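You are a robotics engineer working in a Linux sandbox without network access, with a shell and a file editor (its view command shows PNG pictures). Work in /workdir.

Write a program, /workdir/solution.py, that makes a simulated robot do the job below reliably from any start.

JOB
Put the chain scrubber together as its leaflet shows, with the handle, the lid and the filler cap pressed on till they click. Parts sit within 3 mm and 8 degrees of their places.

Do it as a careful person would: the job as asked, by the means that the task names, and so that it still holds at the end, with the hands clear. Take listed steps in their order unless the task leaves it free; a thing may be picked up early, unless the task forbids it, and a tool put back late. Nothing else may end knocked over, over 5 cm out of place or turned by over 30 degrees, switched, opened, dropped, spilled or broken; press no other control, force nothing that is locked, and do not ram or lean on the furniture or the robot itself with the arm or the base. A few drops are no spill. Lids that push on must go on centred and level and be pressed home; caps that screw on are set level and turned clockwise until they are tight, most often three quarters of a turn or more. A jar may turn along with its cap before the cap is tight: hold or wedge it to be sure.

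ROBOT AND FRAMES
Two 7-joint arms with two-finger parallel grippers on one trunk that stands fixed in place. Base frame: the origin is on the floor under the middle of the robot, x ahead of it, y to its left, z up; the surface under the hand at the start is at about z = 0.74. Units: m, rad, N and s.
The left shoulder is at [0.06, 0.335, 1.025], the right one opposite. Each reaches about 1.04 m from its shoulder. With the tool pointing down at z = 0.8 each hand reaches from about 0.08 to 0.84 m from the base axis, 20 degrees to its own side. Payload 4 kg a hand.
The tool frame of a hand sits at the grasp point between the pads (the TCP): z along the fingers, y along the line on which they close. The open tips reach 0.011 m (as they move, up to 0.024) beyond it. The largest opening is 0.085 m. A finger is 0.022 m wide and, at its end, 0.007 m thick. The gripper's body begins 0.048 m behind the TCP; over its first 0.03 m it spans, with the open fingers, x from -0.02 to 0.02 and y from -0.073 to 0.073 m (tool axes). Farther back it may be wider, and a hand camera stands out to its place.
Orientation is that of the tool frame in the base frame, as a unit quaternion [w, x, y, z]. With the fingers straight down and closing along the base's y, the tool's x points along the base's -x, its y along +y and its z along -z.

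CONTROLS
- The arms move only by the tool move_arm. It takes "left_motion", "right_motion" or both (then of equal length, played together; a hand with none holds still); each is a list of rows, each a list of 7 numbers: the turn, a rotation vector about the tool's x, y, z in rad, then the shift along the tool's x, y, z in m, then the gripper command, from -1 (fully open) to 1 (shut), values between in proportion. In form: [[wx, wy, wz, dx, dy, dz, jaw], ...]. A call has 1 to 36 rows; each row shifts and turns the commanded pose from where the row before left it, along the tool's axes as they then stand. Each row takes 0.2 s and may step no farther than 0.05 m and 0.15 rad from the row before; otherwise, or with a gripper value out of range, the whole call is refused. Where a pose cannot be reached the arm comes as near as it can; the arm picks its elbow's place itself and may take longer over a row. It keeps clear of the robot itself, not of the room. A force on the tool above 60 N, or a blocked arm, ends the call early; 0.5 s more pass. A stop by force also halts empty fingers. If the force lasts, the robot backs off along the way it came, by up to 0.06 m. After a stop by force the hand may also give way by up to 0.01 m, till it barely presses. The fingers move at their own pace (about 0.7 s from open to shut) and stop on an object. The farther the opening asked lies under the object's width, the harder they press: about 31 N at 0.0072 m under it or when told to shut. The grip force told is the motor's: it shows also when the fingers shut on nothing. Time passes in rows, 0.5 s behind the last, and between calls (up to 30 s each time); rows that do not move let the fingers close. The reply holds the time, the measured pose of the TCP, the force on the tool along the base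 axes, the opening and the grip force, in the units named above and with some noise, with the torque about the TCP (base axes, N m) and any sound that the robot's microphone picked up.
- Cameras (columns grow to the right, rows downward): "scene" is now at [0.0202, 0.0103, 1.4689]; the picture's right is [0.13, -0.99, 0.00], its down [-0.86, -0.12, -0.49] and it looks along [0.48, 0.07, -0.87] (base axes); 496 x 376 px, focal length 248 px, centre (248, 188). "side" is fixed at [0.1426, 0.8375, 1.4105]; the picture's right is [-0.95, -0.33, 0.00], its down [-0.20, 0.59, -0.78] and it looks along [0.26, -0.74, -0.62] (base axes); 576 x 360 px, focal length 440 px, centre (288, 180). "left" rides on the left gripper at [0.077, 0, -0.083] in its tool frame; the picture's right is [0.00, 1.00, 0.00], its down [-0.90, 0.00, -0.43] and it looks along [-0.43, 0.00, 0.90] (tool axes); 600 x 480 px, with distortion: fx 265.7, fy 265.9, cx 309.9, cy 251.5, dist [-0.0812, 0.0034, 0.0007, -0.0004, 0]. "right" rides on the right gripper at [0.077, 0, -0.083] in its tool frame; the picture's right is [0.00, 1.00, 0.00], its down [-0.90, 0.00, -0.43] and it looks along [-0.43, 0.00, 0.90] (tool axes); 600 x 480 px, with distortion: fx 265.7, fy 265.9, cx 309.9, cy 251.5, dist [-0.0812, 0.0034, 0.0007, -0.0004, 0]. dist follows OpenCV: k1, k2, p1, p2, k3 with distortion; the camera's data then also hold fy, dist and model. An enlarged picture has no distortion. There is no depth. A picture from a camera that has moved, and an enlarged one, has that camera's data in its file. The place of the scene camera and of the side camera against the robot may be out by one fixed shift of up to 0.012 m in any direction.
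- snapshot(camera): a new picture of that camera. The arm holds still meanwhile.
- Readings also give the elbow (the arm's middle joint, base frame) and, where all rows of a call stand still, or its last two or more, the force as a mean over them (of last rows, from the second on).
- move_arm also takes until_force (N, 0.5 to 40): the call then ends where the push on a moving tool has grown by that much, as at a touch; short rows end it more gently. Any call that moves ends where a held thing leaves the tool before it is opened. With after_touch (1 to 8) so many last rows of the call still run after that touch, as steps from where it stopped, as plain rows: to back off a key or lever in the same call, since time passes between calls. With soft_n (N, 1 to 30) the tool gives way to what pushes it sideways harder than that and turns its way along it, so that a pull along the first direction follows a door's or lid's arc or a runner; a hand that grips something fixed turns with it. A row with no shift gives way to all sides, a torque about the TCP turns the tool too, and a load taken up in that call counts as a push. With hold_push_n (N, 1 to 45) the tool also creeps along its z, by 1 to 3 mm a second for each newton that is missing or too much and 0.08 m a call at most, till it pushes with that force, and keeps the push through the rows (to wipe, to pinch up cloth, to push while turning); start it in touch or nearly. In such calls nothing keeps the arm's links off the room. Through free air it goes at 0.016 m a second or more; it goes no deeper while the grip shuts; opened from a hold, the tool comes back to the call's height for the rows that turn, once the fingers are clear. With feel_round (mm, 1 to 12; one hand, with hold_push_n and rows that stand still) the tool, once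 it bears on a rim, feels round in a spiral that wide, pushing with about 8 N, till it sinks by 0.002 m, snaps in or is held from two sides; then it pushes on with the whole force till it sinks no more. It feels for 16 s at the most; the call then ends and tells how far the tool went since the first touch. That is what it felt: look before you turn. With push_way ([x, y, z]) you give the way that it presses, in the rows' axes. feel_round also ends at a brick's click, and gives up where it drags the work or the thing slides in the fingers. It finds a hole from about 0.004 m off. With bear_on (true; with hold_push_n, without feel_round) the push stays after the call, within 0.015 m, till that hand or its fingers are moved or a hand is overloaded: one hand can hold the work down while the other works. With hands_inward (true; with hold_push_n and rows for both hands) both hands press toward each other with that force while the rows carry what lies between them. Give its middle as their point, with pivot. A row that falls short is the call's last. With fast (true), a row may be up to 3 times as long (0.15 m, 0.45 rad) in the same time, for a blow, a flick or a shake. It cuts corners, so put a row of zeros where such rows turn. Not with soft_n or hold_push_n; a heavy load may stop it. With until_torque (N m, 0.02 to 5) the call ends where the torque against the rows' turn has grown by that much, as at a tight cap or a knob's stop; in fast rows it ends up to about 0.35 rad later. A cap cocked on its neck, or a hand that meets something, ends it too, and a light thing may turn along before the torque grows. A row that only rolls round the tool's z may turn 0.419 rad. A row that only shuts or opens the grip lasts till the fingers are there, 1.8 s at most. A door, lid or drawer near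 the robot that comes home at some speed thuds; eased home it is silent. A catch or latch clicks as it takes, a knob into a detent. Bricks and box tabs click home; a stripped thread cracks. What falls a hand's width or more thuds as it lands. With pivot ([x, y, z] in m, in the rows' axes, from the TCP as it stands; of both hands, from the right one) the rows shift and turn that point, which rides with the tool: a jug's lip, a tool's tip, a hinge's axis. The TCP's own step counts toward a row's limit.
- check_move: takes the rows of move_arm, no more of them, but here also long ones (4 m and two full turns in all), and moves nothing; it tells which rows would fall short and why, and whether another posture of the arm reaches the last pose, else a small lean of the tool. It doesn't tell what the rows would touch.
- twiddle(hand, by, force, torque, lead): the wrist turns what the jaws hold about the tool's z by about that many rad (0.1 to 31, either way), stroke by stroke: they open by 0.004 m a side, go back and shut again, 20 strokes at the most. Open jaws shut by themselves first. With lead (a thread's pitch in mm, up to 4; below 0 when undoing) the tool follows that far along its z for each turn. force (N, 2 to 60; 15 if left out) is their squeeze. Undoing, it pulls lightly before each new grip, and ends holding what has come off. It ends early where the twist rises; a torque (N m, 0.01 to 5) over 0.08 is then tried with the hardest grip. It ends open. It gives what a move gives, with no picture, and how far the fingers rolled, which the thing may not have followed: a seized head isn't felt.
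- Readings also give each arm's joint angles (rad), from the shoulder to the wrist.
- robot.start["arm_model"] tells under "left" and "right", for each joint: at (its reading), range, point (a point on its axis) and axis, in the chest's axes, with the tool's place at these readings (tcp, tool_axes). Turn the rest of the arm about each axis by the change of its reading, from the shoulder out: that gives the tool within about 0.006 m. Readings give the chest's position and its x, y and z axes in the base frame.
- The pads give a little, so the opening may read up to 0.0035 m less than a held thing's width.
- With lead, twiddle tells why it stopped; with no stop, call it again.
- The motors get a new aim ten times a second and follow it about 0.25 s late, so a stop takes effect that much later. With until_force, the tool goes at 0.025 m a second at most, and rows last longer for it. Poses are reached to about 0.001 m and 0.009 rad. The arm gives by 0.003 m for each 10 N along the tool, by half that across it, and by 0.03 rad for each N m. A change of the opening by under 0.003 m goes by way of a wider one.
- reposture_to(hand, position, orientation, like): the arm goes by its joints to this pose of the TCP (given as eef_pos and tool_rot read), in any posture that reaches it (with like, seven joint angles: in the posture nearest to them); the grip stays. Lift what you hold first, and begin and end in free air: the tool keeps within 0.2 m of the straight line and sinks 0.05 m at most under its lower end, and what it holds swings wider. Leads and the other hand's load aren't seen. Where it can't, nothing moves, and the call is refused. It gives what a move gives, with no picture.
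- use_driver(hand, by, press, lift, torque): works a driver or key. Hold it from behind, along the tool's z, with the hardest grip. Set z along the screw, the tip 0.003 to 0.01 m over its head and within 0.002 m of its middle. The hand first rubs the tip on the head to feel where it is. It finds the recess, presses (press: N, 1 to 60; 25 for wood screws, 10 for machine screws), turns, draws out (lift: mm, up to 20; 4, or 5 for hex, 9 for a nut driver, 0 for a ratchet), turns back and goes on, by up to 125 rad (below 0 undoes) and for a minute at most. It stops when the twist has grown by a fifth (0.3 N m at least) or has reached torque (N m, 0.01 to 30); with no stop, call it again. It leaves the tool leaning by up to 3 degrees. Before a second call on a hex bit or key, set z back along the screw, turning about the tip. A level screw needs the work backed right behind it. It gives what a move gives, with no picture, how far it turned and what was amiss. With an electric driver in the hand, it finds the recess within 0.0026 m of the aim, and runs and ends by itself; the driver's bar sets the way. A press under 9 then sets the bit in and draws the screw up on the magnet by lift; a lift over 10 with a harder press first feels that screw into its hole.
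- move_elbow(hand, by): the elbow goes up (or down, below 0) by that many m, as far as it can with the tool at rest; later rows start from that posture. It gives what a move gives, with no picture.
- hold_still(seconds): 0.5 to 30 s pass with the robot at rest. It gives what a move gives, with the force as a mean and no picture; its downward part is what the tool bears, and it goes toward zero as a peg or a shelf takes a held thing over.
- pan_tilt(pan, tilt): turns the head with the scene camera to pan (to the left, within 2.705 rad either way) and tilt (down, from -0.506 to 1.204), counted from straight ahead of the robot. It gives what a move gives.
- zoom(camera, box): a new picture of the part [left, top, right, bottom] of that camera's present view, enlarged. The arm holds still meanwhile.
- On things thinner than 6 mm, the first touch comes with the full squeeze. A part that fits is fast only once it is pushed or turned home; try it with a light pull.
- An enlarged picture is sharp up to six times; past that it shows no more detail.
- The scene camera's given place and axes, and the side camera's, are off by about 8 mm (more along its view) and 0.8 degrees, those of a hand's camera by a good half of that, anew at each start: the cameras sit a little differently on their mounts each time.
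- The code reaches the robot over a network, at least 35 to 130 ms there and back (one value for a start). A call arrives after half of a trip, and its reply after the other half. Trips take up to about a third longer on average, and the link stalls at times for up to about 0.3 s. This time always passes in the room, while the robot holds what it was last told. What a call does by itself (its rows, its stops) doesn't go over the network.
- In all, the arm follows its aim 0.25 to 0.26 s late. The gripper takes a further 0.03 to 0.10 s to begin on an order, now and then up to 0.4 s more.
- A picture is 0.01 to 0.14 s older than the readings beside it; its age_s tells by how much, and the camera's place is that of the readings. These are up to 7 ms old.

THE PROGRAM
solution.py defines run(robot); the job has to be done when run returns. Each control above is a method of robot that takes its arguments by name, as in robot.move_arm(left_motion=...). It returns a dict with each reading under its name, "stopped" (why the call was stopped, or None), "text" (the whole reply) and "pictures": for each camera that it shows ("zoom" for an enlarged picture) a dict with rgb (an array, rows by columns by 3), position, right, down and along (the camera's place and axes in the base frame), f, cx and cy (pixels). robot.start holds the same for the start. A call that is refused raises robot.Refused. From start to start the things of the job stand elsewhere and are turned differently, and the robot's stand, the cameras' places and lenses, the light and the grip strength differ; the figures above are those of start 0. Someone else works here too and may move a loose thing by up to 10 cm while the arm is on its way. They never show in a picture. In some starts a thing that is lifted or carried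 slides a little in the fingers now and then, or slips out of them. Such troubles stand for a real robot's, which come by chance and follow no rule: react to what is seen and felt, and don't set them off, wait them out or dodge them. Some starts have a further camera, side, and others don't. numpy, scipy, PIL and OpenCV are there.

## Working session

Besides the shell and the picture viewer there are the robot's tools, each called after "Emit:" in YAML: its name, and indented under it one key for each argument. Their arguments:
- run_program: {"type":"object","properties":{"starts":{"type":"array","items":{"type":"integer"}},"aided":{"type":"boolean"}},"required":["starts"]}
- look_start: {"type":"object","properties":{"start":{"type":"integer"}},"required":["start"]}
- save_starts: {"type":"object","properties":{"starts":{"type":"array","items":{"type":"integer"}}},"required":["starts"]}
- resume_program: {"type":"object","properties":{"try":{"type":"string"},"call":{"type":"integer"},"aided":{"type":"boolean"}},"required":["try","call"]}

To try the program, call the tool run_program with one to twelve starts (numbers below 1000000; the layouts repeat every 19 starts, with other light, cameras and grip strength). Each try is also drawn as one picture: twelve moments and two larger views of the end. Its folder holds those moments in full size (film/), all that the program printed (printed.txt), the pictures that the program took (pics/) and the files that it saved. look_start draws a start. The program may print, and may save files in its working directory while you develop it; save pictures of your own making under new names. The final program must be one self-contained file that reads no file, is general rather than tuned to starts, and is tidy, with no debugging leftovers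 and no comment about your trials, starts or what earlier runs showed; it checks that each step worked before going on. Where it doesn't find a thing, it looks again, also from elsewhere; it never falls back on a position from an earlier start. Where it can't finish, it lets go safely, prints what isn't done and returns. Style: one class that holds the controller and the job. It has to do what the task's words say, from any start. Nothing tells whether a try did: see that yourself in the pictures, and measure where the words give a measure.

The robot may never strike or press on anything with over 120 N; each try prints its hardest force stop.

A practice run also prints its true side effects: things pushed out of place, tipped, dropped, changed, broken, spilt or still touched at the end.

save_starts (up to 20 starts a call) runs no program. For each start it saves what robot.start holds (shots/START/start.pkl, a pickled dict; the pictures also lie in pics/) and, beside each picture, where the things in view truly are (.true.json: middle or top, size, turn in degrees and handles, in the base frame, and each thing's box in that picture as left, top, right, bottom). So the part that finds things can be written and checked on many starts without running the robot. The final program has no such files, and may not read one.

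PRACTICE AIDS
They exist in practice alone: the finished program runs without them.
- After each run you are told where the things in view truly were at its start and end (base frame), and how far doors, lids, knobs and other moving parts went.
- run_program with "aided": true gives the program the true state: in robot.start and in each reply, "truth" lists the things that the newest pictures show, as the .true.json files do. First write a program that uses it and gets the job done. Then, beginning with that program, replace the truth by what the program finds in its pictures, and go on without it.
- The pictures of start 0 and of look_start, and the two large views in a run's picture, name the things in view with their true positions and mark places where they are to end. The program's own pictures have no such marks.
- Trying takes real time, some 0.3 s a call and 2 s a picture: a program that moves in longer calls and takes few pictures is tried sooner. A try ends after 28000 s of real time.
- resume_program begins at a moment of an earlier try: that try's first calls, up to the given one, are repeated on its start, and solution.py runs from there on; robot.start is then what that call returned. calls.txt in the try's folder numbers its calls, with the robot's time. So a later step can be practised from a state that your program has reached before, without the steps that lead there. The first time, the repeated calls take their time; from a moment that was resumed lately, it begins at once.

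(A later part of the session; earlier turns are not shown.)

```bash
cd /workdir && cat src/a_geom.py
```

```text
"""Assembles the chain scrubber in the order of its leaflet.

Parts are found by colour with the head camera and then measured by fitting their outlines to
enlarged pictures of the hand cameras, whose mounts are first calibrated on the scrubber's body.
Poses are 4x4 matrices in metres; the parts' dimensions are written in millimetres.
"""
import functools
import itertools
from types import SimpleNamespace

import cv2
import numpy as np
from scipy.optimize import least_squares
from scipy.spatial import ConvexHull
from scipy.spatial.transform import Rotation

MM = 1e-3
TABLE_Z = 0.74
FULL_GAP = 0.085
HANDS = ("left", "right")
SIDE = {"left": 1, "right": -1}
SHOULDER = np.array([0.06, 0.335, 1.025])
UPPER_ARM, FOREARM, WRIST_TO_TCP = 0.421, 0.314, 0.31
IMPOSSIBLE = 100
QUARTER = np.pi / 2


# ---------------------------------------------------------------- poses

def pose(position=(0, 0, 0), turn=(0, 0, 0)):
    T = np.eye(4)
    T[:3, :3] = Rotation.from_rotvec(turn).as_matrix()
    T[:3, 3] = position
    return T


def at(x=0.0, y=0.0, z=0.0, yaw=0.0):
    """A level pose from millimetres and a heading in radians."""
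    return pose(np.array([x, y, z]) * MM, (0, 0, yaw))


def inv(T):
    return np.linalg.inv(T)


def apply(T, points):
    return np.asarray(points) @ T[:3, :3].T + T[:3, 3]


def shifted(T, by):
    return pose(by) @ T


def raised(T, by):
    return shifted(T, (0, 0, by))


def backed(tool, by):
    return tool @ pose((0, 0, -by))


def turn_of(T):
    return Rotation.from_matrix(T[:3, :3]).as_rotvec()


def heading(T):
    return np.arctan2(-T[0, 1], T[1, 1])


def wrap(angle):
    return (angle + np.pi) % (2 * np.pi) - np.pi


def norm(vector):
    return float(np.linalg.norm(vector))


def apart(T, other):
    """The distance between two poses along the table."""
    return norm(T[:2, 3] - other[:2, 3])


def line(start, end, spin=0.0, stride=0.04):
    """Poses, one for each row, along the straight line between two poses; spin is the turn about the vertical."""
    rest, shift = turn_of(inv(at(yaw=spin) @ start) @ end), end[:3, 3] - start[:3, 3]
    count = int(np.ceil(max(norm(shift) / stride, (abs(spin) + norm(rest)) / 0.14) - 1e-6))
    poses = [at(yaw=spin * k / count) @ start @ pose(turn=rest * k / count) for k in range(1, count + 1)]
    for k, T in enumerate(poses, 1):
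        T[:3, 3] = start[:3, 3] + shift * k / count
    return poses


def like_turns(period):
    """The turns about its own z that leave a thing looking the same; a round thing has the period 0."""
    return np.arange(0, 2 * np.pi - 0.01, period or np.pi / 6)


def nearest_alike(T, other, period):
    """Of the poses that look like T, the one that is turned most like the other."""
    turn = heading(inv(T) @ other)
    return T @ at(yaw=period * round(turn / period) if period else turn)


FINGERS_DOWN = np.diag([-1.0, 1.0, -1.0, 1.0])


def tool_down(position, yaw):
    return pose(position, (0, 0, yaw)) @ FINGERS_DOWN


def upright(tool):
    return tool_down(tool[:3, 3], heading(tool))


# ---------------------------------------------------------------- shapes: lists of convex pieces

def box(xs, ys, zs, rounding=0.5):
    """The corners of a box with rounded edges."""
    low, high = np.array([xs, ys, zs], float).T
    ways = np.array([w for w in itertools.product((0, 1, 2), repeat=3) if max(w) == 2], float)
    ways /= np.linalg.norm(ways, axis=1, keepdims=True)
    corner = (high - low) / 2 - rounding + rounding * ways
    signs = np.array(list(itertools.product((-1, 1), repeat=3)))
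    return ((low + high) / 2 + (signs[:, None] * corner).reshape(-1, 3)) * MM


def lathe(axis, *profile):
    """The corners of a turned piece about the y or z axis, from (position, radius) pairs."""
    a = np.linspace(0, 2 * np.pi, 32, endpoint=False)
    rings = np.vstack([np.c_[r * np.cos(a), r * np.sin(a), np.full(len(a), h)] for h, r in profile])
    return (rings if axis == "z" else rings[:, [0, 2, 1]]) * MM


def placed(T, pieces):
    return [apply(T, piece) for piece in pieces]


def bounding_box(points):
    return np.array(list(itertools.product(*zip(points.min(0), points.max(0)))))


def middle_of(points):
    return (points.min(0) + points.max(0)) / 2


# Weights on red, green and blue that are high on a piece and lower around it.
BLUE, YELLOW, RED = (-1, 0, 1), (0.5, 0.5, -1), (1, -1, 0)
DARK, WHITE, ANY = (-0.45, -0.35, -0.2), (0, 0.3, 0.7), (0, 0, 0)


def kind(pieces, cuts, tint, height=0, period=np.pi, marks=None, core=None, holes=()):
    """How a thing looks.

    pieces are (corners, colour key) pairs; marks are those of them that are traced in pictures, and core is the one
    to take hold of; holes tell apart poses with the same outline. Its blob is sought where a colour key in cuts
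    exceeds one of its levels, and tint bounds its blueness and redness against the table. Its frame stands at
    height; after a turn by period it looks the same.
    """
    marks = marks or pieces
    return SimpleNamespace(
        solid=[piece for piece, _ in pieces], core=pieces[0][0] if core is None else core, holes=holes,
        shape=[piece for piece, _ in marks], keys=np.array([key for _, key in marks], float), cuts=cuts,
        tint=np.array(tint), height=height * MM, period=period, perched=False, righted=None)


def reframed(model, T, **changes):
    """The same thing in another frame, in which its own frame has the pose T."""
    moved = {name: placed(T, getattr(model, name)) for name in ("solid", "shape", "holes")}
    return SimpleNamespace(**{**vars(model), **moved, "core": apply(T, model.core), **changes})


def freedom_of(model, shift, turn, rise=0.0):
    """How a thing's pose can vary; a perched thing whose height is open may also be tilted."""
    return shift, shift, rise, 0.3 * bool(rise and model.perched), 0, turn if model.period else 0


AXLE = lathe("y", (-19.5, 2.2), (-18.9, 2.8), (18.9, 2.8), (19.5, 2.2))
BRISTLES = [(lathe("z", (0, 9), (20, 9)), ANY)]
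BODY = [(box((-75, 75), (-23, 23), (0, 41.5)), BLUE), (box((-75, 75), (7.3, 23), (0, 52)), BLUE),
        (box((-75, 75), (-23, -7.3), (0, 52)), BLUE), (box((-15.6, 15.6), (20, 41.1), (0, 15)), BLUE),
        (box((-13.4, 13.4), (-36, -20), (0, 34)), BLUE)]
KINDS = {
    "body": kind(BODY, {BLUE: (0.3, 0.5)}, ((0.5, 2), (-0.9, -0.15)), period=2 * np.pi),
    "closed body": kind(BODY + [(box((-78.5, 78.5), (-26.3, 26.3), (46.5, 69), 0.9), BLUE)],
                        {BLUE: (0.2, 0.3)}, ((0.3, 1.2), (-0.6, -0.1)), period=2 * np.pi),
    "lid": kind([(box((-78.5, 78.5), (-26.4, 26.4), (0, 22.8), 0.9), BLUE)],
                {BLUE: (0.2, 0.3)}, ((0.27, 0.58), (-0.3, -0.08)), holes=[lathe("z", (21.9, 5.7), (22, 5.7))]),
    "tray": kind([(box((-50, 50), (-40, 40), (0, 28), 5), RED)], {RED: (0.3,)}, ((-1.5, -0.1), (0.35, 2))),
    "stand": kind([(box((-77, 77), (-24, 24), (0, 4)), RED)], {RED: (0.1, 0.15)}, ((-0.6, -0.1), (0.1, 0.35))),
    "pad": kind([(box((-10.5, 10.5), (-18.5, 18.5), (0, 28), 2), YELLOW)],
                {(-0.5, 1.5, -1): (0.18, 0.3)}, ((-1.5, -0.35), (-0.05, 0.2))),
    "wheel": kind([(lathe("y", (-7, 16.8), (7, 16.8)), RED), (lathe("y", (-14.7, 5), (14.7, 5)), DARK),
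                   (AXLE, DARK)],
                  {RED: (0.07, 0.13, 0.2, 0.28, 0.35)}, ((-1.4, -0.3), (0.25, 0.8)),
                  height=25, core=lathe("y", (-19.5, 17), (19.5, 17))),
    "roller": kind([(lathe("y", (-14.7, 6), (-13, 8), (-5.8, 8), (-4.8, 6.5)), WHITE),
                    (lathe("y", (14.7, 6), (13, 8), (5.8, 8), (4.8, 6.5)), WHITE),
                    (lathe("y", (-6, 6.5), (6, 6.5)), WHITE), (AXLE, DARK)],
                   {(-1.5, 0, 2.5): (-0.3, 0.0, 0.2, 0.35)}, ((0.03, 0.35), (-0.15, 0.03)),
                   height=25, core=lathe("y", (-19.5, 8), (19.5, 8))),
    "handle": kind([(box((-9.9, 9.9), (-48.6, 48.6), (23, 41), 4), DARK),
                    (box((-9.9, 9.9), (-48.6, -35.2), (0, 30), 2.5), DARK),
                    (box((-9.9, 9.9), (43.8, 48.7), (0, 24), 1), DARK)],
                   {DARK: (0.25, 0.4, 0.55, 0.7, 0.85), (0.7, -0.4, -1.3): (0.3, 0.45)},
                   ((0.08, 0.38), (-0.15, 0.0)), period=2 * np.pi),
    "magnet": kind([(box((-12, 12), (-5, 5), (0, 22), 1), (-1.6, -0.4, 1.2))],
                   {(-1.3, -0.3, 0.9): (0.15, 0.25, 0.35, 0.5), BLUE: (0.08, 0.12)}, ((0.04, 0.33), (-0.14, 0.01))),
    "cap": kind([(lathe("z", (6.6, 9.2), (15.8, 9.2), (17, 7.9)), RED),
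                 (lathe("z", (0, 4.6), (1.5, 5.7), (6.6, 5.7)), RED)],
                {RED: (0.2, 0.4)}, ((-0.8, -0.1), (0.3, 1)), period=0),
    "brush": kind(BRISTLES, {DARK: (0.15, 0.4, 0.65)}, ((0, 0.4), (-0.16, 0.02)), period=0,
                  marks=[(lathe("z", (19.7, 4.8), (20, 4.8)), DARK)]),
}


def toppled(righted, yaw=0, period=np.pi, model=None, **changes):
    """A part that has tipped over by a quarter turn about y from the way of lying that is called righted."""
    model = model or KINDS[righted]
    tipped = pose(turn=(0, QUARTER, 0)) @ at(yaw=yaw)
    corners = apply(tipped, np.vstack(model.solid))
    tipped = shifted(tipped, -np.r_[middle_of(corners)[:2], corners[:, 2].min()])
    return reframed(model, tipped, period=period, righted=righted, tipped=tipped, **changes)


# The ways in which dropped parts come to lie; the first word of each name is that of the part.
KINDS["wheel astray"] = reframed(KINDS["wheel"], np.eye(4), height=21 * MM, perched=True)
KINDS["roller astray"] = reframed(KINDS["roller"], np.eye(4), height=8 * MM, perched=True)
KINDS["pad on its side"] = toppled("pad")
KINDS["pad on its end"] = toppled("pad", QUARTER)
KINDS["magnet on its side"] = toppled("magnet", QUARTER)
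KINDS["magnet on its end"] = toppled("magnet")
KINDS["brush on its side"] = toppled("brush", model=kind(BRISTLES, {BLUE: (0.08, 0.12)}, KINDS["brush"].tint))
KINDS["cap on its side"] = toppled("cap", period=2 * np.pi)
KINDS["cap on its head"] = toppled("cap on its side", period=0)
KINDS["lid on its end"] = toppled("lid", 0, 2 * np.pi, tint=np.array(((0.27, 0.9), (-0.45, -0.08))))
KINDS["lid on its back"] = toppled("lid on its end")
KINDS["lid on its side"] = toppled("lid on its end", QUARTER, 2 * np.pi)
KINDS["handle on its end"] = toppled("handle", QUARTER, 2 * np.pi)
KINDS["handle on its back"] = toppled("handle on its end", 0, 2 * np.pi)
KINDS["handle on its left"] = toppled("handle on its end", QUARTER, 2 * np.pi)
KINDS["handle on its right"] = toppled("handle on its end", -QUARTER, 2 * np.pi)


def part_of(name):
    return name.split()[0]


def corners_of(thing):
    return apply(thing.T, np.vstack(KINDS[thing.name].solid))


def ways_to_lie(name):
    return [other for other in KINDS if part_of(other) == part_of(name)]


def easily_confused(model, T):
    """A pose, and those that a single picture hardly tells from it."""
    if model.perched:
        return [raised(T, 0.01 * abs(roll)) @ pose(turn=(roll, 0, 0)) for roll in (0, -0.4, 0.4, -0.8, 0.8)]
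    return [T, T @ at(yaw=np.pi)] if model.period > np.pi else [T]


LEAFLET = np.array([(x, y, z) for x, z in ((0, 0), (150, 265), (193, 265), (193, 0)) for y in (-210, 210)]) * MM


# ---------------------------------------------------------------- the gripper and the assembly

def tip_reach(gap):
    """How far the fingertips reach beyond the TCP."""
    return np.interp(gap / MM, (10, 21, 32, 42, 64, 85), (24.3, 24.1, 23.3, 22.4, 18, 10.6)) * MM


def finger_shape(gap):
    inner, tip = gap / MM / 2, tip_reach(gap) / MM
    finger = [box((-11, 11), (inner, inner + 7.5), (tip - 38, tip)),
              box((-14, 14), (inner + 2, inner + 22), (tip - 55, tip - 30)),
              box((-20, 20), (inner + 2, inner + 36), (-50, tip - 45))]
    return finger + [piece * (1, -1, 1) for piece in finger]


HAND_SHAPE = [box((-20, 20), (-73, 73), (-100, -48)), box((-42, 42), (-42, 42), (-300, -78)),
              box((40, 100), (-22, 22), (-128, -72)), box((0, 76), (-50, 50), (-182, -148)),
              box((-65, 65), (-65, 65), (-365, -260))]


def surface_points(pieces):
    """Points spread over the bounding boxes of the pieces."""
    grid = np.array([w for w in itertools.product(np.linspace(0, 1, 5), repeat=3) if min(w) == 0 or max(w) == 1])
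    return np.vstack([piece.min(0) + grid * np.ptp(piece, axis=0) for piece in pieces])


@functools.cache
def gripper_points(gap):
    return surface_points(finger_shape(gap) + HAND_SHAPE)


def clearance(points, obstacles):
    """The least distance of the points from convex obstacles, which are given by their faces' planes."""
    return min((points @ planes[:, :3].T + planes[:, 3]).max(1).min() for planes in obstacles)


def from_shoulder(hand, T):
    """Where the wrist stands against the shoulder at a tool pose."""
    return T[:3, 3] - WRIST_TO_TCP * T[:3, 2] - SHOULDER * (1, SIDE[hand], 1)


def bearing(hand, T):
    x, y, _ = from_shoulder(hand, T)
    return np.arctan2(y, x)


def posture(hand, T):
    """About how the arm stands at a tool pose: how far its wrist is out, how bent it is and how twisted."""
    wrist = from_shoulder(hand, T)
    reach = norm(wrist)
    dip = np.arccos(np.clip((reach ** 2 + FOREARM ** 2 - UPPER_ARM ** 2) / (2 * reach * FOREARM), -1, 1))
    slope = min(dip - np.arcsin(wrist[2] / reach), 1.2)
    x, y, z = apply(at(yaw=bearing(hand, T)), (np.cos(slope), 0, -np.sin(slope))) @ T[:3, :3]
    return SimpleNamespace(reach=reach, bend=np.arctan2(np.hypot(x, y), z), twist=-SIDE[hand] * np.arctan2(y, x))


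def awkwardness(hand, T, gap, obstacles):
    """A cost of a tool pose that grows near obstacles, near the trunk and towards the ends of the arm's ranges."""
    arm, on_the_way, local = posture(hand, T), posture(hand, upright(T)), gripper_points(round(gap, 3))
    points = apply(T, local)
    room = clearance(points, obstacles)
    over_table = (points[:, 2] - 0.1 * (tip_reach(gap) - local[:, 2])).min() > TABLE_Z
    twist, stretch = max(abs(arm.twist), abs(on_the_way.twist)), max(arm.reach, on_the_way.reach)
    inward = -SIDE[hand] * bearing(hand, backed(T, 0.09))
    strains = np.array([(0.02 - room) / 0.005, (twist - 2.1) / 0.15, (arm.bend - 1.75) / 0.05, (0.35 - arm.bend) / 0.04,
                        (stretch - 0.58) / 0.05, (0.29 - arm.reach) / 0.02, (inward - 1.15) / 0.04])
    possible = arm.reach > 0.252 and stretch < 0.7 and arm.bend < 2 and inward < 1.35 and room > 0.002 and over_table
    return (np.maximum(strains, 0) ** 2).sum() + IMPOSSIBLE * (not possible)


def leaning(tool, gap, lean):
    """An upright tool pose leant about the line on which the fingers close, with their tips no lower than before."""
    tips = pose((0, 0, tip_reach(gap)))
    return raised(tool @ tips @ pose(turn=(0, lean, 0)) @ inv(tips), 11 * MM * abs(np.sin(lean)))


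def regrips(name):
    """The ways to take a part and set it down again, either as it lies or a quarter turn nearer to upright."""
    model = KINDS[name]
    outcomes = [(name, np.eye(4))] + ([(model.righted, model.tipped)] if model.righted else [])
    leans = (0, -0.52, 0.52, -0.65, 0.65, -0.92, 0.92, -1.05, 1.05)
    for (outcome, frame), yaw, lean in itertools.product(outcomes, np.arange(0, model.period or 1, QUARTER), leans):
        tool = at(yaw=yaw) @ FINGERS_DOWN @ pose(turn=(0, lean, 0))
        width = np.ptp(model.core @ tool[:3, 1])
        if width > 0.06 or frame[:3, 2] @ tool[:3, 2] > -0.49:
            continue
        tips = middle_of(model.core) + 5 * MM * tool[:3, 2]
        for ground in (np.eye(4), frame):
            up = ground[:3, 2]
            lowest = (tips - ground[:3, 3]) @ up - 11 * MM * abs(tool[:3, 0] @ up)
            tips += up * max(2 * MM - lowest, 0)
        yield SimpleNamespace(grasp=backed(shifted(tool, tips), tip_reach(width)), width=width, outcome=outcome,
                              frame=frame, cost=4 * abs(lean) + 50 * (outcome == name))


def handling(width, tips, yaw, entry, drop=0.0, offset=0.0, sidle=0.0, click=False):
    """How a part is handled, in millimetres.

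    It is gripped across width with the fingertips at the height tips, offset along its y, the hand turned by yaw.
    It meets its guides at the height entry over its seat, and is let go at the height drop. A part that is guided
    on one side only enters clear of that wall by sidle and is then brought up against it.
    """
    reach = tip_reach(width * MM) / MM
    return SimpleNamespace(width=width * MM, tool=at(0, offset, tips + reach, yaw) @ FINGERS_DOWN,
                           entry=entry * MM, drop=drop * MM, sidle=sidle * MM, click=click)


HANDLING = {
    "pad": handling(21, 15, QUARTER, entry=24, drop=16, sidle=1.5),
    "brush": handling(18, 7, 0, entry=26, drop=20.2),
    "wheel": handling(14, 6, 0, entry=24, drop=14),
    "roller": handling(16, -2.5, QUARTER, entry=18, drop=13.8),
    "magnet": handling(24, 5.5, QUARTER, entry=11, drop=6.3, offset=6),
    "handle": handling(20, 23.5, QUARTER, entry=22, offset=35.5, click=True),
    "lid": handling(53, 8, 0, entry=6, click=True),
    "cap": handling(18, 4, 0, entry=6, drop=2.5, click=True),
}


def leaflet_step(name, seat, top):
    """A step of the leaflet: the part's seat in the body's frame, and the spot on top where shut fingers press it."""
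    return SimpleNamespace(name=name, seat=seat, press=raised(top, tip_reach(0)) @ FINGERS_DOWN, how=HANDLING[name])


STEPS = [
    leaflet_step("pad", at(-61, 0, 22), at(-61, 0, 50, QUARTER)),
    leaflet_step("brush", at(-35, 10, 26), at(-19.5, 6.5, 46)),
    leaflet_step("brush", at(-35, -10, 26), at(-19.5, -6.5, 46)),
    leaflet_step("wheel", at(-3, 0, 31), at(-3, 0, 48)),
    leaflet_step("wheel", at(35, 0, 31), at(35, 0, 48)),
    leaflet_step("roller", at(62, 0, 38) @ pose(turn=(0, -0.33, 0)), at(62, 0, 46, QUARTER)),
    leaflet_step("magnet", at(0, 32.5, 4), at(0, 38.5, 26, QUARTER)),
    leaflet_step("handle", at(0, -76.1, 12.5), at(0, -37, 53, QUARTER)),
    leaflet_step("lid", at(0, 0, 46.5), at(0, 0, 69.5)),
    leaflet_step("cap", at(0, 0, 63.5), at(0, 0, 80.5)),
]
```

```bash
cd /workdir && cat src/b_vision.py src/c_detect.py
```

```text
# ---------------------------------------------------------------- fitting outlines to pictures

def camera_pose(picture):
    axes = np.array([picture["right"], picture["down"], picture["along"]], float).T
    return pose(picture["position"], Rotation.from_matrix(axes).as_rotvec())


def make_view(picture, T):
    """A picture with the pose of its camera; covers are the pieces that hide parts of it."""
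    rgb = cv2.GaussianBlur(np.asarray(picture["rgb"], np.float32), (0, 0), 1.0)
    centre = np.array([picture["cx"], picture["cy"]]) - 0.5
    return SimpleNamespace(rgb=rgb, T=T, f=float(picture["f"]), centre=centre, covers=[])


def project(view, points):
    local = (np.asarray(points) - view.T[:3, 3]) @ view.T[:3, :3]
    return view.f * local[..., :2] / np.maximum(local[..., 2:], 0.01) + view.centre


def unproject(view, pixels, z):
    """Where the rays through the pixels meet the level plane at height z."""
    flat = (np.asarray(pixels, float) - view.centre) / view.f
    rays = np.concatenate([flat, np.ones_like(flat[..., :1])], -1) @ view.T[:3, :3].T
    return view.T[:3, 3] + rays * (z - view.T[2, 3]) / np.minimum(rays[..., 2:], -1e-3)


def in_picture(view, pixels):
    return ((pixels > 4) & (pixels < np.array(view.rgb.shape[1::-1]) - 5)).all(-1)


def sample(image, pixels):
    pixels = pixels.astype(np.float32)
    return cv2.remap(image, pixels[..., 0], pixels[..., 1], cv2.INTER_LINEAR, borderMode=cv2.BORDER_REPLICATE)


def hull_of(view, points):
    """The outline of a convex piece: its corners' indices and pixels, and its sides' outward normals."""
    pixels = project(view, points)
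    order = cv2.convexHull(pixels.astype(np.float32), returnPoints=False)[:, 0]
    corners = pixels[order]
    sides = np.roll(corners, -1, 0) - corners
    lengths = np.linalg.norm(sides, axis=1) + 1e-9
    normals = np.c_[sides[:, 1], -sides[:, 0]] / lengths[:, None]
    return SimpleNamespace(order=order, corners=corners, lengths=lengths, normals=normals)


def outside_by(hull, pixels):
    solid = hull.lengths > 0.05
    offsets = (hull.corners * hull.normals).sum(1)
    return (pixels @ hull.normals[solid].T - offsets[solid]).max(1, initial=-1e9)


def outline(view, shape, T):
    """Points on the visible outline of a shape in its own frame, their normals in the picture and their pieces."""
    hulls = [hull_of(view, apply(T, piece)) for piece in shape]
    covers = [hull_of(view, piece) for piece in view.covers]
    spacing = max(hull.lengths.sum() for hull in hulls) / 250 + 0.5
    points, normals, owners = [], [], []
    for index, (piece, hull) in enumerate(zip(shape, hulls)):
        ends = np.cumsum(hull.lengths)
        run = np.arange(spacing / 2, ends[-1], spacing)
        side = np.searchsorted(ends, run)
        share = (1 - (ends[side] - run) / hull.lengths[side])[:, None]
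        found = piece[hull.order[side]] * (1 - share) + piece[np.roll(hull.order, -1)[side]] * share
        pixels = project(view, apply(T, found))
        keep = in_picture(view, pixels)
        for other in hulls:
            if other is not hull:
                keep &= outside_by(other, pixels) > -0.2
        for cover in covers:
            keep &= outside_by(cover, pixels) > 0.008 * view.f
        # An upright face seen edge-on mirrors the table, so its lower edge does not show.
        normal = hull.normals[side]
        plane = np.c_[normal, -((pixels - view.centre) * normal).sum(1) / view.f]
        edge_on = abs(plane @ view.T[2, :3]) < 0.15 * np.linalg.norm(plane, axis=1)
        keep &= ~(edge_on & ((found - piece.mean(0)) @ T[2, :3] < -8 * MM))
        points.append(found[keep])
        normals.append(normal[keep])
        owners += [index] * keep.sum()
    return np.vstack(points), np.vstack(normals), np.array(owners, int)


def find_edges(view, pixels, normals, span, keys):
    """For each pixel, the offset along its normal of the clearest nearby edge, and the edge's strength.

    An edge is where the pixel's colour key falls off; with the key ANY, every change of colour counts.
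    """
    reach = int(np.ceil(span)) + 2
    steps = np.arange(-reach, reach + 1)
    along = np.c_[-normals[:, 1], normals[:, 0]]
    line = pixels[:, None] + steps[:, None] * normals[:, None]
    colour = sum(sample(view.rgb, line + k * along[:, None]) for k in (-1.5, 0, 1.5)) / 3
    total = colour.sum(2, keepdims=True) + 30
    slope = np.gradient(colour, axis=1) * 3 / np.median(total)
    unkeyed = np.linalg.norm(slope, axis=2) / 2 + 6 * np.linalg.norm(np.gradient(colour / total, axis=1), axis=2)
    change = np.where(keys.any(1)[:, None], np.maximum(-(slope * keys[:, None]).sum(2), 0), unkeyed)
    strength = change[:, 1:-1] * (change[:, 1:-1] >= change[:, :-2]) * (change[:, 1:-1] > change[:, 2:])
    rows, best = np.arange(len(pixels)), (strength * np.exp(-0.7 * (steps[1:-1] / span) ** 2)).argmax(1)
    before, top, after = (change[rows, best + k] for k in range(3))
    fine = np.clip((after - before) / (2 * np.maximum(2 * top - before - after, 1e-6)), -0.5, 0.5)
    return steps[best + 1] + fine, strength[rows, best]


def nudged(T, step):
    return T @ pose(step[:3], step[3:])


def edge_misses(view, thing, T, span):
    """A thing's outline at a pose, the edges found near it, and how the pose moves the outline towards them."""
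    points, normals, owners = outline(view, thing.shape, T)
    if len(points) < 12:
        return None
    pixels = project(view, apply(T, points))
    offsets, strength = find_edges(view, pixels, normals, span, thing.keys[owners])
    slopes = [((project(view, apply(nudged(T, 1e-5 * way), points)) - pixels) * normals).sum(1) for way in np.eye(6)]
    return points, normals, pixels + offsets[:, None] * normals, offsets, strength, np.transpose(slopes) / 1e-5


def fit(views, thing, guess, freedom, search):
    """Fits a thing's outline to pictures.

    freedom says how far the pose may plausibly be from the guess (three shifts and three turns, in the
    thing's frame) and search how far from the guess edges are sought, in metres. The result's quality is
    the share of the outline that lies on an edge.
    """
    free = np.flatnonzero(freedom)
    stiffness = np.diag(np.asarray(freedom, float)[free] ** -2)
    scale = np.mean([view.f / norm(apply(guess, thing.shape[0].mean(0)) - view.T[:3, 3]) for view in views])
    tight = max(0.3 * MM * scale, 0.8)
    step, span = np.zeros(6), max(search * scale, 3 * tight)
    for _ in range(int(np.log(span / tight) / np.log(1.4)) + 2):
        misses = list(filter(None, (edge_misses(view, thing, nudged(guess, step), span) for view in views)))
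        if len(misses) < min(len(views), 2):
            return SimpleNamespace(T=guess, quality=0.0)
        points, normals, edges, offsets, strength, slopes = (np.concatenate(parts) for parts in zip(*misses))
        slopes, trust, change = slopes[:, free], np.clip(strength / 0.06, 0, 1), np.zeros(len(free))
        for width in (span, span / 2, span / 3, span / 4):
            weight = trust / (1 + ((offsets - slopes @ change) / width) ** 2) ** 2 / (2 * tight) ** 2
            change = np.linalg.solve((slopes.T * weight) @ slopes + stiffness,
                                     slopes.T @ (weight * offsets) - stiffness @ step[free])
        step[free] += change
        span = max(span / 1.4, 2.5 * tight)
    good = (abs(offsets - slopes @ change) < 1.5 * tight) & (strength > 0.03)
    return SimpleNamespace(T=nudged(guess, step), quality=good.mean(),
                           points=points[good], normals=normals[good], edges=edges[good])


def holes_seen(views, thing, T):
    """The share of the rims of a blue thing's holes that shows where a pose puts them."""
    if not thing.holes:
        return 0
    rims = SimpleNamespace(shape=thing.holes, keys=-np.array([BLUE] * len(thing.holes), float))
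    return fit(views, rims, T, (0.001, 0.001, 0.001, 0, 0, 0), 0.0015).quality


def solve_mount(sightings, mount, body, body_doubt):
    """The camera's pose on its carrier and the body's on the table that best explain (view, fit) pairs."""
    def unpack(x):
        return (nudged(mount, x[:6] * (0.01, 0.01, 0.01, 0.015, 0.015, 0.015)),
                nudged(body, body_doubt * np.insert(x[6:], 2, (0, 0, 0))))

    def misses(x):
        camera, T = unpack(x)
        parts = [x]
        for view, found in sightings:
            moved = SimpleNamespace(T=view.carrier @ camera, f=view.f, centre=view.centre)
            parts.append(((project(moved, apply(T, found.points)) - found.edges) * found.normals).sum(1))
        return np.concatenate(parts)

    return unpack(least_squares(misses, np.zeros(9), loss="soft_l1", f_scale=2).x)


# ---------------------------------------------------------------- finding things in pictures

def mosaic(views):
    """One large picture from enlarged pictures that were taken from the same place."""
    f = min(view.f for view in views)
    low = np.min([-view.centre * f / view.f for view in views], axis=0)
    high = np.max([(view.rgb.shape[1::-1] - view.centre) * f / view.f for view in views], axis=0)
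    size = tuple(int(n) for n in high - low)
    total = np.zeros((size[1], size[0], 4), np.float32)
    for view in views:
        ramps = [np.minimum(np.arange(n), np.arange(n)[::-1]).astype(np.float32) for n in view.rgb.shape[:2]]
        weight = np.outer(*ramps)[..., None]
        warp = np.c_[np.eye(2) * f / view.f, -low - view.centre * f / view.f]
        total += cv2.warpAffine(np.dstack([view.rgb * weight, weight]), warp, size)
    return SimpleNamespace(rgb=total[..., :3] / (total[..., 3:] + 1e-6), T=views[0].T, f=f, centre=-low)


def log_colour(rgb):
    return np.log(rgb + np.float32(8))


def table_colour(view, middle, reach):
    """The table's colour, from an area of which most is bare table."""
    spots = middle + np.array(list(itertools.product(np.linspace(-1, 1, 40), repeat=2))) * reach
    pixels = project(view, np.c_[spots, np.full(len(spots), TABLE_Z)])
    pixels = pixels[in_picture(view, pixels)]
    if len(pixels) < 10:
        raise RuntimeError("the table is out of sight")
    colours = log_colour(sample(view.rgb, pixels[None])[0])
    warmth = colours[:, 0] - colours[:, 2]
    low, high = np.percentile(warmth, (45, 80))
    return np.median(colours[(warmth >= low) & (warmth <= high)], axis=0)


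def silhouette(view, pieces, size, origin=(0, 0), shrink=1):
    mask = np.zeros(size, np.uint8)
    for piece in pieces:
        corners = cv2.convexHull(((project(view, piece) - origin) / shrink * 16).astype(np.int32))
        cv2.fillConvexPoly(mask, corners, 1, shift=4)
    return mask > 0


def fill_holes(mask, largest):
    for contour in cv2.findContours(mask, cv2.RETR_LIST, cv2.CHAIN_APPROX_SIMPLE)[0]:
        if cv2.contourArea(contour) < largest:
            cv2.fillPoly(mask, [contour], 1)


def blobs(view, thing, colours, usable):
    """Patches of a thing's colour and of about its size, each with the place on the table that it suggests."""
    middle = np.vstack(thing.shape).mean(0)
    extent = np.sort(np.ptp(np.vstack(thing.shape), axis=0))
    grain = np.ones((2 * int(max(view.f / 800, view.f * 0.9 * MM / (view.T[2, 3] - TABLE_Z))) + 3,) * 2, np.uint8)
    for key, level in [(key, level) for key, levels in thing.cuts.items() for level in levels]:
        keyed = ((colours @ np.float32(key) > level) & usable).astype(np.uint8)
        keyed = cv2.morphologyEx(keyed, cv2.MORPH_CLOSE, grain)
        mask = cv2.morphologyEx(keyed, cv2.MORPH_OPEN, grain)
        if thing is KINDS["body"]:
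            fill_holes(mask, extent[1] * extent[2] * (view.f / (view.T[2, 3] - TABLE_Z)) ** 2)
        count, labels, stats, centres = cv2.connectedComponentsWithStats(mask)
        places = unproject(view, np.nan_to_num(centres), TABLE_Z + thing.height + middle[2])
        areas = stats[:, 4] * ((places - view.T[:3, 3]) @ view.T[:3, 2] / view.f) ** 2
        for label in range(1, count):
            if max(0.4 * extent[0], 0.15 * extent[1]) * extent[2] < areas[label] < 2.2 * extent[1] * extent[2]:
                corner, size = stats[label, :2], stats[label, 2:4]
                origin, shrink = np.maximum(corner - size.max() // 2, 0), size.max() // 70 + 1
                end = corner + size + size.max() // 2
                window = np.s_[origin[1]:end[1]:shrink, origin[0]:end[0]:shrink]
                patch = labels[window] == label
                yield SimpleNamespace(mask=patch, colours=colours[window][patch & (keyed[window] > 0)],
                                      usable=usable[window], origin=origin, shrink=shrink, place=places[label])


def match_blob(view, thing, blob):
    """The pose in which a thing best explains a blob, and how well it does."""
    def drawn(T):
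        pieces = [apply(T, piece) for piece in thing.shape]
        return silhouette(view, pieces, blob.mask.shape, blob.origin, blob.shrink) & blob.usable

    def overlap(T):
        mask = drawn(T)
        return (mask & blob.mask).sum() / max((mask | blob.mask).sum(), 1)

    guesses = []
    for yaw in np.arange(0, max(thing.period, 0.1) - 0.01, np.pi / 18):
        T = pose((*blob.place[:2], TABLE_Z + thing.height), (0, 0, yaw))
        covered = np.argwhere(drawn(T))
        if len(covered):
            centre = covered.mean(0)[::-1] * blob.shrink + blob.origin
            T = shifted(T, blob.place - unproject(view, centre, blob.place[2]))
        guesses.append(T)
    overlaps = np.array([overlap(T) for T in guesses])
    peaks = (overlaps >= np.roll(overlaps, 1)) & (overlaps >= np.roll(overlaps, -1))
    best = SimpleNamespace(score=0.0)
    search = 1 * MM + 0.08 * np.ptp(np.vstack(thing.shape), axis=0).max()
    for index in [k for k in np.argsort(-overlaps) if peaks[k] and overlaps[k] > max(0.4, 0.8 * overlaps.max())][:4]:
        found = fit([view], thing, guesses[index], freedom_of(thing, 0.01, 0.3, 0.008 * thing.perched), search)
        found.score = overlap(found.T) * (0.3 + 0.7 * found.quality)
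        best = max(best, found, key=lambda item: item.score)
    return best


def has_bristles(view, colours, T):
    """Whether a ring of white bristles surrounds the dark hub of an upright side brush."""
    ring = sample(colours, project(view, apply(T, lathe("z", (19.5, 7))))[None])[0]
    hub = sample(colours, project(view, apply(T, lathe("z", (20, 2.5))))[None])[0]
    quarters = np.median(ring.reshape(4, -1, 3), axis=1)
    return (quarters[:, 2].min() > np.median(hub[:, 2]) + 0.5 and np.ptp(quarters[:, 2]) < 0.5
            and (quarters[:, 2] - quarters[:, 0]).min() > 0.08)


def find(view, name):
    """All sightings of a kind of thing on the table, the best first."""
    thing, colours = KINDS[name], log_colour(view.rgb) - view.table
    usable = ~silhouette(view, view.covers, view.rgb.shape[:2]) & (view.rgb.max(2) > 0)
    sightings = []
    for blob in blobs(view, thing, colours, usable):
        if not len(blob.colours):
            continue
        red, green, blue = np.median(blob.colours, axis=0)
        tint = np.array([blue - red, red - green])
        if (tint < thing.tint[:, 0]).any() or (tint > thing.tint[:, 1]).any():
            continue
        found = match_blob(view, thing, blob)
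        if found.score > 0.35 and (name != "brush" or has_bristles(view, colours, found.T)):
            sightings.append(SimpleNamespace(name=name, T=found.T, score=found.score, seat=None))
    distinct = []
    for seen in sorted(sightings, key=lambda item: -item.score):
        if all(apart(seen.T, other.T) > 15 * MM for other in distinct):
            distinct.append(seen)
    return distinct


def is_new(seen, view, earlier):
    """Whether the place of a sighting looks different from how it looked in an earlier view."""
    points = apply(seen.T, surface_points([KINDS[seen.name].core]))
    points = (points + points.mean(0)) / 2
    now, before = (log_colour(sample(v.rgb, project(v, points)[None])[0]) - v.table for v in (view, earlier))
    return np.median(np.linalg.norm(now - before, axis=1)) > 0.07


def find_leaflets(view):
    """The poses of the leaning white boards, found by their borders."""
    def border(inset):
        across, up = np.linspace(-200, 200, 16), np.linspace(10, 290, 12)
        spots = [(y, h) for y in across for h in (inset, 304 - inset)]
        spots += [(y, h) for h in up for y in (inset - 210, 210 - inset)]
        return np.array([(0.5 * h, y, 0.866 * h) for y, h in spots]) * MM

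    def whiteness(places, points):
        pixels = project(view, places[:, None] + points)
        return sample(white, pixels) * in_picture(view, pixels)

    white = log_colour(view.rgb) @ np.float32((-0.5, 0, 1.5))
    places = np.array(list(itertools.product(np.arange(0.35, 0.7, 0.005), np.arange(-0.3, 1.0, 0.005), [TABLE_Z])))
    yaws = np.radians(np.arange(-6, 6.1, 1.5))
    scores = np.array([np.clip((whiteness(places, apply(at(yaw=yaw), border(5)))
                                - whiteness(places, apply(at(yaw=yaw), border(-5)))) / 0.15, -1, 1).mean(1)
                       for yaw in yaws])
    boards = []
    while scores.max() > 0.35 and len(boards) < 4:
        turn, place = np.unravel_index(scores.argmax(), scores.shape)
        boards.append(pose(places[place], (0, 0, yaws[turn])))
        scores[:, abs(places[:, 1] - places[place, 1]) < 0.42] = 0
    return boards
```

```bash
cd /workdir && sed -n 1,345p src/d_job.py
```

```text
# ---------------------------------------------------------------- the controller and the job

class Assembler:
    """Moves the arms, keeps track of the things on the table and works through the leaflet.

    A step that goes wrong raises RuntimeError; its part is then sought anew and the step tried again.
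    """

    TRAVEL_Z, CARRY_Z = TABLE_Z + 0.15, TABLE_Z + 0.09
    FINGER_ROOM = 0.009
    SEATED_WITHIN = 0.0022
    PARKED_JOINTS = np.array([-0.79, 0.27, 0, 1.58, 0, 1.29, 0])

    def __init__(self, robot):
        self.robot = robot
        self.readings = dict(robot.start)
        self.lens = dict(robot.start["pictures"])
        self.aim = {hand: self.tool(hand) for hand in HANDS}
        self.opening = dict.fromkeys(HANDS, FULL_GAP)
        self.given_mount = {hand: inv(self.tool(hand)) @ camera_pose(self.lens[hand]) for hand in HANDS}
        self.mount = {**self.given_mount, "scene": np.eye(4)}
        self.parked = set()
        self.things, self.boards, self.open_spots = [], [], []
        self.body = self.held = self.first_view = None
        self.last_place = self.aim["right"]
        self.disturbed, self.mistaken, self.failed_grasps = set(), [], []
        self.clicked = False

    # ------------------------------------------------------------ moving

    def call(self, control, **arguments):
        reply = getattr(self.robot, control)(**arguments)
        self.readings.update(reply)
        self.clicked |= any(sound in str(reply.get("heard")) for sound in ("snap", "click"))
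        return reply

    def tool(self, hand):
        w, x, y, z = self.readings[f"{hand}_tool_rot"]
        return pose(self.readings[f"{hand}_eef_pos"], Rotation.from_quat((x, y, z, w)).as_rotvec())

    def gap(self, hand):
        return self.readings[f"{hand}_finger_gap"]

    def joints(self, hand):
        return np.array(self.readings[f"{hand}_joint angles"])

    def height_over(self, hand, target):
        return self.tool(hand)[2, 3] - target[2, 3]

    def follow(self, hand, poses, **options):
        """Plays poses as rows and returns why the hand was stopped, if it was."""
        jaw = float(np.clip(1 - 2 * self.opening[hand] / FULL_GAP, -1, 1))
        self.parked.discard(hand)
        for first in range(0, len(poses), 36):
            start, part = self.aim[hand], poses[first:first + 36]
            steps = [inv(before) @ after for before, after in zip([start, *part], part)]
            rows = [[*turn_of(step).tolist(), *step[:3, 3].tolist(), jaw] for step in steps]
            stopped = self.call("move_arm", **{f"{hand}_motion": rows}, **options)["stopped"]
            self.aim[hand] = self.tool(hand) if stopped else part[-1]
            if stopped:
                return stopped
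        return None

    def move(self, hand, *poses):
        """Moves through free air along the poses, and comes to rest."""
        stopped = self.follow(hand, [*poses, poses[-1], poses[-1]])
        miss = inv(poses[-1]) @ self.tool(hand)
        if stopped or norm(miss[:3, 3]) > 0.012 or norm(turn_of(miss)) > 0.06:
            self.aim[hand] = self.tool(hand)
            raise RuntimeError(f"the {hand} hand did not arrive ({stopped or 'out of reach'})")
        self.aim[hand] = self.aim[hand] @ pose(turn=0.05 * turn_of(miss))

    def go(self, hand, target, stride=0.03):
        self.move(hand, *line(self.aim[hand], target, stride=stride))

    def creep(self, hand, target, force=4.0, stride=0.002):
        """Moves slowly in a straight line, and returns whether a touch ended the move."""
        way = target[:3, 3] - self.aim[hand][:3, 3]
        way /= norm(way) + 1e-9
        stopped = self.follow(hand, line(self.aim[hand], target, stride=stride), until_force=force)
        miss = self.tool(hand)[:3, 3] - target[:3, 3]
        # The arm scatters about its aim, so one reading corrects the aim that is kept here only in part.
        self.aim[hand] = shifted(target, way * (way @ miss) if stopped else miss * (0.2, 0.2, 0.4))
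        return bool(stopped)

    def feel_in(self, hand):
        """Bears down lightly and circles until the held part sinks into its opening."""
        down = -self.tool(hand)[2, :3]
        self.follow(hand, [self.aim[hand]] * 3, hold_push_n=6, feel_round=2, push_way=down.tolist())
        self.aim[hand] = self.tool(hand)

    def grip(self, hand, opening):
        self.opening[hand] = opening
        self.follow(hand, [self.aim[hand]])

    def obstacles(self, but=()):
        """The face planes of the leaflets, the wall behind them, the trunk and boxes round the things on the table."""
        corners = [apply(board, LEAFLET) for board in self.boards]
        for thing in self.things:
            if not any(thing is other for other in (*but, self.held)):
                solid = KINDS[thing.name].solid
                corners += placed(thing.T, map(bounding_box, solid if thing is self.body else [np.vstack(solid)]))
        wall = max((board[0, 3] for board in self.boards), default=1) + LEAFLET[:, 0].max()
        bounds = np.array([[(-1, 0, 0, wall)], [(1, 0, 0, -SHOULDER[0])]])
        return [*(ConvexHull(points).equations for points in corners), *bounds]

    def travel(self, hand, target):
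        """Goes up, across with the tool upright, and down to a pose, at the lowest height that is clear."""
        here = self.aim[hand]
        # Turn the way round that keeps the last joint within its range.
        spin = (bearing(hand, upright(target)) - bearing(hand, upright(here))
                - SIDE[hand] * (posture(hand, upright(target)).twist - self.joints(hand)[6]))
        spin += wrap(heading(target) - heading(here) - spin)
        points, obstacles = gripper_points(round(max(self.gap(hand), self.opening[hand]), 3)), self.obstacles()
        if self.held:
            points = np.vstack([points, apply(self.held.in_hand, surface_points(KINDS[self.held.name].solid))])
        routes = []
        for rise, back in itertools.product((0, 0.03, 0.07, 0.14, 0.21), (0, 0.06)):
            height = max((self.CARRY_Z if self.held else self.TRAVEL_Z) + rise, min(here[2, 3], target[2, 3]))
            start, end = (raised(T, max(height - T[2, 3], 0)) for T in (here, target))
            first, last = (shifted(upright(T), (-back, 0, 0)) for T in (start, end))
            nearby = abs(start - end).max() < 0.07 and abs(spin) < 1
            across = line(start, end) if nearby else line(start, first) + line(first, last, spin) + line(last, end)
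            room = min((clearance(apply(T, points), obstacles) for T in across), default=1)
            routes.append((room, line(here, start) + across + line(end, target)))
            if room > 0.02:
                break
        self.move(hand, *max(routes, key=lambda route: route[0])[1], target)

    def park(self, hand):
        """Takes a hand out of the way, and brings its arm back into the usual posture if it has left that."""
        if hand in self.parked:
            return
        rest = tool_down((0.35, 0.625 * SIDE[hand], TABLE_Z + 0.3), np.pi + SIDE[hand] * np.pi / 4)
        try:
            self.travel(hand, rest)
        except RuntimeError:
            self.follow(hand, line(self.aim[hand], shifted(self.aim[hand], (rest - self.aim[hand])[:3, 3] * (1, 0, 1))))
        if abs(self.joints(hand) - self.PARKED_JOINTS).max() > 0.6 or apart(self.tool(hand), rest) > 0.012:
            x, y, z, w = Rotation.from_matrix(rest[:3, :3]).as_quat().tolist()
            self.call("reposture_to", hand=hand, position=rest[:3, 3].tolist(), orientation=[w, x, y, z],
                      like=self.PARKED_JOINTS.tolist())
            self.aim[hand] = rest
        self.parked.add(hand)

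    def make_room_for(self, hand):
        self.park("left" if hand == "right" else "right")

    def hover(self, hand, target):
        """Travels to a pose to look from, or as near it as the leaflets allow."""
        points, obstacles = gripper_points(round(self.opening[hand], 3)), self.obstacles(but=self.things)
        poses = [shifted(target, (-back, 0, back / 2)) for back in np.arange(0, 0.15, 0.01)]
        self.travel(hand, max(poses, key=lambda T: min(clearance(apply(T, points), obstacles), 0.025)))

    # ------------------------------------------------------------ seeing

    def zoom(self, camera, T, points, margin):
        """An enlarged picture of the points from a camera that stands at the pose T."""
        lens = self.lens[camera]
        local = apply(inv(T), points)
        flat, border = np.clip(local[:, :2] / local[:, 2:], -1.3, 1.3), margin / local[:, 2].mean()
        flat *= 1 + lens.get("dist", [0])[0] * (flat ** 2).sum(1, keepdims=True)
        size = np.array(lens["rgb"].shape[1::-1])
        half = size * np.clip(((np.ptp(flat, axis=0) / 2 + border) * lens["f"] / size).max(), 1 / 12, 0.45)
        middle = np.clip((flat.min(0) + flat.max(0)) / 2 * lens["f"] + (lens["cx"], lens["cy"]), half, size - half)
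        frame = np.r_[middle - half, middle + half].round().astype(int).tolist()
        return self.call("zoom", camera=camera, box=frame)["pictures"]["zoom"]

    def look(self, hand, points, margin):
        """A view of some points and their surroundings from a hand's camera; its first two covers are the fingers."""
        picture = self.zoom(hand, self.tool(hand) @ self.mount[hand], points, margin)
        # The picture tells the hand's turn more finely than the readings do.
        tool = camera_pose(picture) @ inv(self.given_mount[hand])
        tool[:3, 3] = self.tool(hand)[:3, 3]
        view = make_view(picture, tool @ self.mount[hand])
        view.carrier, view.covers = tool, placed(tool, np.split(np.vstack(finger_shape(self.gap(hand))), 2))
        if self.held:
            view.covers += placed(tool @ self.held.in_hand, KINDS[self.held.name].solid)
        return view

    def look_around(self, hand, points):
        view = self.look(hand, points, 0.1)
        view.covers += [apply(board, LEAFLET * (0.3, 1, 0.3)) for board in self.boards]
        view.table = table_colour(view, middle_of(points)[:2], (0.12, 0.12))
        return view

    def look_down(self, points, turn=0):
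        """Brings the handier hand over some points, turned from its easiest pose, and looks around them."""
        over = tool_down((*middle_of(points)[:2], max(points[:, 2].max() + 0.06, TABLE_Z + 0.13)), 0)
        hand = min(HANDS, key=lambda side: abs(posture(side, over).reach - 0.48) + 0.05 * (side in self.parked))
        self.make_room_for(hand)
        self.opening[hand] = FULL_GAP
        self.hover(hand, tool_down(over[:3, 3], bearing(hand, over) + np.pi + turn) @ pose((0.02, 0, 0)))
        return self.look_around(hand, points)

    def overview(self):
        """Parks the hands, finds the leaflets and returns a detailed view of the table from the head."""
        for hand in HANDS:
            self.park(hand)
        picture = self.call("snapshot", camera="scene")["pictures"]["scene"]
        T = camera_pose(picture) @ self.mount["scene"]
        spots = itertools.product((0.31, 0.54), (-0.3, 0.05, 0.4), [TABLE_Z])
        view = mosaic([make_view(self.zoom("scene", T, [spot], 0.2), T) for spot in spots])
        view.carrier, view.wide = camera_pose(picture), make_view(picture, T)
        view.table = table_colour(view, (0.4, 0.1), (0.1, 0.35))
        self.find_boards(view)
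        return view

    def sweep(self):
        """Yields views from the hands all over the table, beginning where a hand last worked."""
        spots = [pose((x, y, 0)) for x in (0.31, 0.48) for y in np.arange(-0.4, 0.6, 0.18)]
        for spot in sorted([self.last_place, *spots], key=lambda T: apart(T, self.last_place)):
            yield self.look_down(box((-30, 30), (-30, 30), (0, 20)) + (*spot[:2, 3], TABLE_Z))

    def find_boards(self, view):
        self.boards = find_leaflets(view.wide)
        view.covers = [apply(board, LEAFLET) for board in self.boards]

    def sightings(self, view, name):
        """Where a kind of thing seems to lie loose on the table, the likeliest place first."""
        def loose(seen):
            in_body = "body" not in name and (abs((inv(self.body.T) @ seen.T)[:2, 3]) < (0.078, 0.026)).all()
            printed = any(x > 0.01 and abs(y) < 0.2 for x, y in ((inv(T) @ seen.T)[:2, 3] for T in self.boards))
            return seen.T[0, 3] > 0.19 and not in_body and not printed

        found = list(filter(loose, find(view, name)))
        for seen in found:
            misses = sum(part_of(name) == part and apart(seen.T, T) < 0.015 for part, T in self.mistaken)
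            remoteness = max(norm(seen.T[:2, 3] - (0.4, 0.05)) - 0.5, 0)
            seen.score -= 0.2 * misses + remoteness
        return sorted(found, key=lambda seen: -seen.score)

    def take_stock(self, view):
        """Renews the list of loose things from a view of the whole table."""
        self.things = [thing for thing in self.things if thing is self.body or thing.seat is not None]
        wanted = [step.name for step in STEPS[len(self.things) - 1:]] + ["stand", "tray"]
        for name in dict.fromkeys(wanted):
            self.things += self.sightings(view, name)[:wanted.count(name)]

    def set_pose(self, thing, T):
        thing.T = T
        for other in self.things:
            if other.seat is not None:
                other.T = self.body.T @ other.seat

    def name_body(self):
        closed = any(thing.name == "lid" and thing.seat is not None for thing in self.things)
        self.body.name = "closed body" if closed else "body"

    def follow_body(self):
        """Notes where the body is if it has been moved, and returns the view of the table that shows it."""
        view = self.overview()
        self.name_body()
        near = [seen.T for seen in self.sightings(view, self.body.name) if apart(seen.T, self.body.T) < 0.13]
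        if near and apart(near[0], self.body.T) > 0.004:
            self.set_pose(self.body, nearest_alike(near[0], self.body.T, np.pi))
        return view

    def sight(self, hand, thing):
        """Finds a thing again within a hand's breadth of its last known place, and returns whether it is there."""
        view = self.look_around(hand, corners_of(thing))
        seen = [seen for seen in self.sightings(view, thing.name) if apart(seen.T, thing.T) < 0.13]
        self.note("sight", view, thing, seen)
        if not seen:
            self.mistaken.append((part_of(thing.name), thing.T))
            return False
        best = max(seen, key=lambda item: item.score - 4 * apart(item.T, thing.T))
        self.set_pose(thing, nearest_alike(best.T, thing.T, min(KINDS[thing.name].period, np.pi)))
        return True

    def inspect(self, thing):
        """Looks at a part from three sides to tell how it lies, and returns whether it is there."""
        views = [self.look_down(corners_of(thing), turn) for turn in (-2, 0, 2)]
        guesses = [thing] + [seen for view in views for name in ways_to_lie(thing.name) for seen in find(view, name)
                             if apart(seen.T, thing.T) < 0.03]
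        fits = [(fit(views, KINDS[guess.name], T, freedom_of(KINDS[guess.name], 0.005, 0.1, 0.003), 0.004), guess.name)
                for guess in guesses for T in easily_confused(KINDS[guess.name], guess.T)]
        found, name = max(fits, key=lambda pair: pair[0].quality + 0.3 * holes_seen(views, KINDS[pair[1]], pair[0].T))
        self.noted(views, thing, fits)
        if found.quality < 0.55:
            self.mistaken.append((part_of(name), thing.T))
            return False
        thing.name, thing.T = name, found.T
        return True

    def seek(self, part):
        """Finds a part however it lies, first where the head camera suggests and then with the hands' cameras."""
        whole, visited = self.follow_body(), []
        self.take_stock(whole)
        for view in itertools.chain([whole], self.sweep()):
            found = [seen for name in ways_to_lie(part) for seen in self.sightings(view, name)]
            taken = [thing.T for thing in self.things if thing.name in HANDLING and thing.name != part]
            for seen in found:
                seen.score += 0.25 * is_new(seen, whole, self.first_view)
                seen.score -= 0.3 * any(apart(seen.T, T) < 0.012 for T in taken)
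            for seen in sorted(found, key=lambda item: -item.score):
                if seen.score > 0.55 and all(apart(seen.T, T) > 0.02 for T in visited):
                    visited.append(seen.T)
                    if self.inspect(seen):
                        self.things = [seen] + [thing for thing in self.things if thing.seat is not None
                                                or thing.name != part or apart(thing.T, seen.T) > 0.04]
                        return seen
        raise LookupError(f"the {part} is nowhere to be seen")

    def measure(self, hand, thing, search=0.003):
        """Measures a thing that is about where it is thought to be, and returns whether it was there."""
        view, model = self.look(hand, corners_of(thing), 3 * search), KINDS[thing.name]
        found = fit([view], model, thing.T, freedom_of(model, search, 0.1), search)
        self.note("measure", view, thing, [found])
        if found.quality > 0.5:
            self.set_pose(thing, found.T)
        return found.quality > 0.5

    def holds(self, hand):
        return bool(self.held) and self.gap(hand) > self.opening[hand] + 0.003

    def measure_held(self, hand):
        """Measures how far the held part has slid in the fingers, and returns whether it still sits straight."""
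        thing = self.held
        if not self.holds(hand):
            raise RuntimeError(f"the {thing.name} has slipped out")
        thing.T = self.tool(hand) @ thing.in_hand
        view = self.look(hand, corners_of(thing), 0.01)
        view.covers = view.covers[:2]
        level = pose(view.carrier[:3, 3], (0, 0, heading(view.carrier)))
        offset = inv(level) @ view.carrier @ thing.in_hand
        model = reframed(KINDS[thing.name], offset, keys=np.zeros_like(KINDS[thing.name].keys))
        fits = [fit([view], model, raised(level, -slide), (0, 0.001, 0.002, 0, 0, 0), 0.001)
                for slide in np.arange(-0.002, 0.015, 0.002)]
        found = max(fits, key=lambda item: item.quality - 15 * abs((item.T - level)[2, 3]))
        found.T = found.T @ offset
        self.note("held", view, thing, [found])
        if found.quality > 0.5:
            thing.in_hand = inv(view.carrier) @ found.T
        return found.quality > 0.42

    def calibrate(self, hand):
        """Finds how the camera really sits on a hand, by looking at the body from several sides."""
        model, sightings, agreement = KINDS["body"], [], 0
        self.mount[hand] = self.given_mount[hand]
        way = np.sign(SIDE[hand] * self.joints(hand)[6]) or 1
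        self.make_room_for(hand)
        for turn, height, aside in ((-2, 0.19, 0), (-1, 0.115, 0), (0, 0.17, 0.05), (1, 0.115, 0), (2, 0.14, -0.05)):
```

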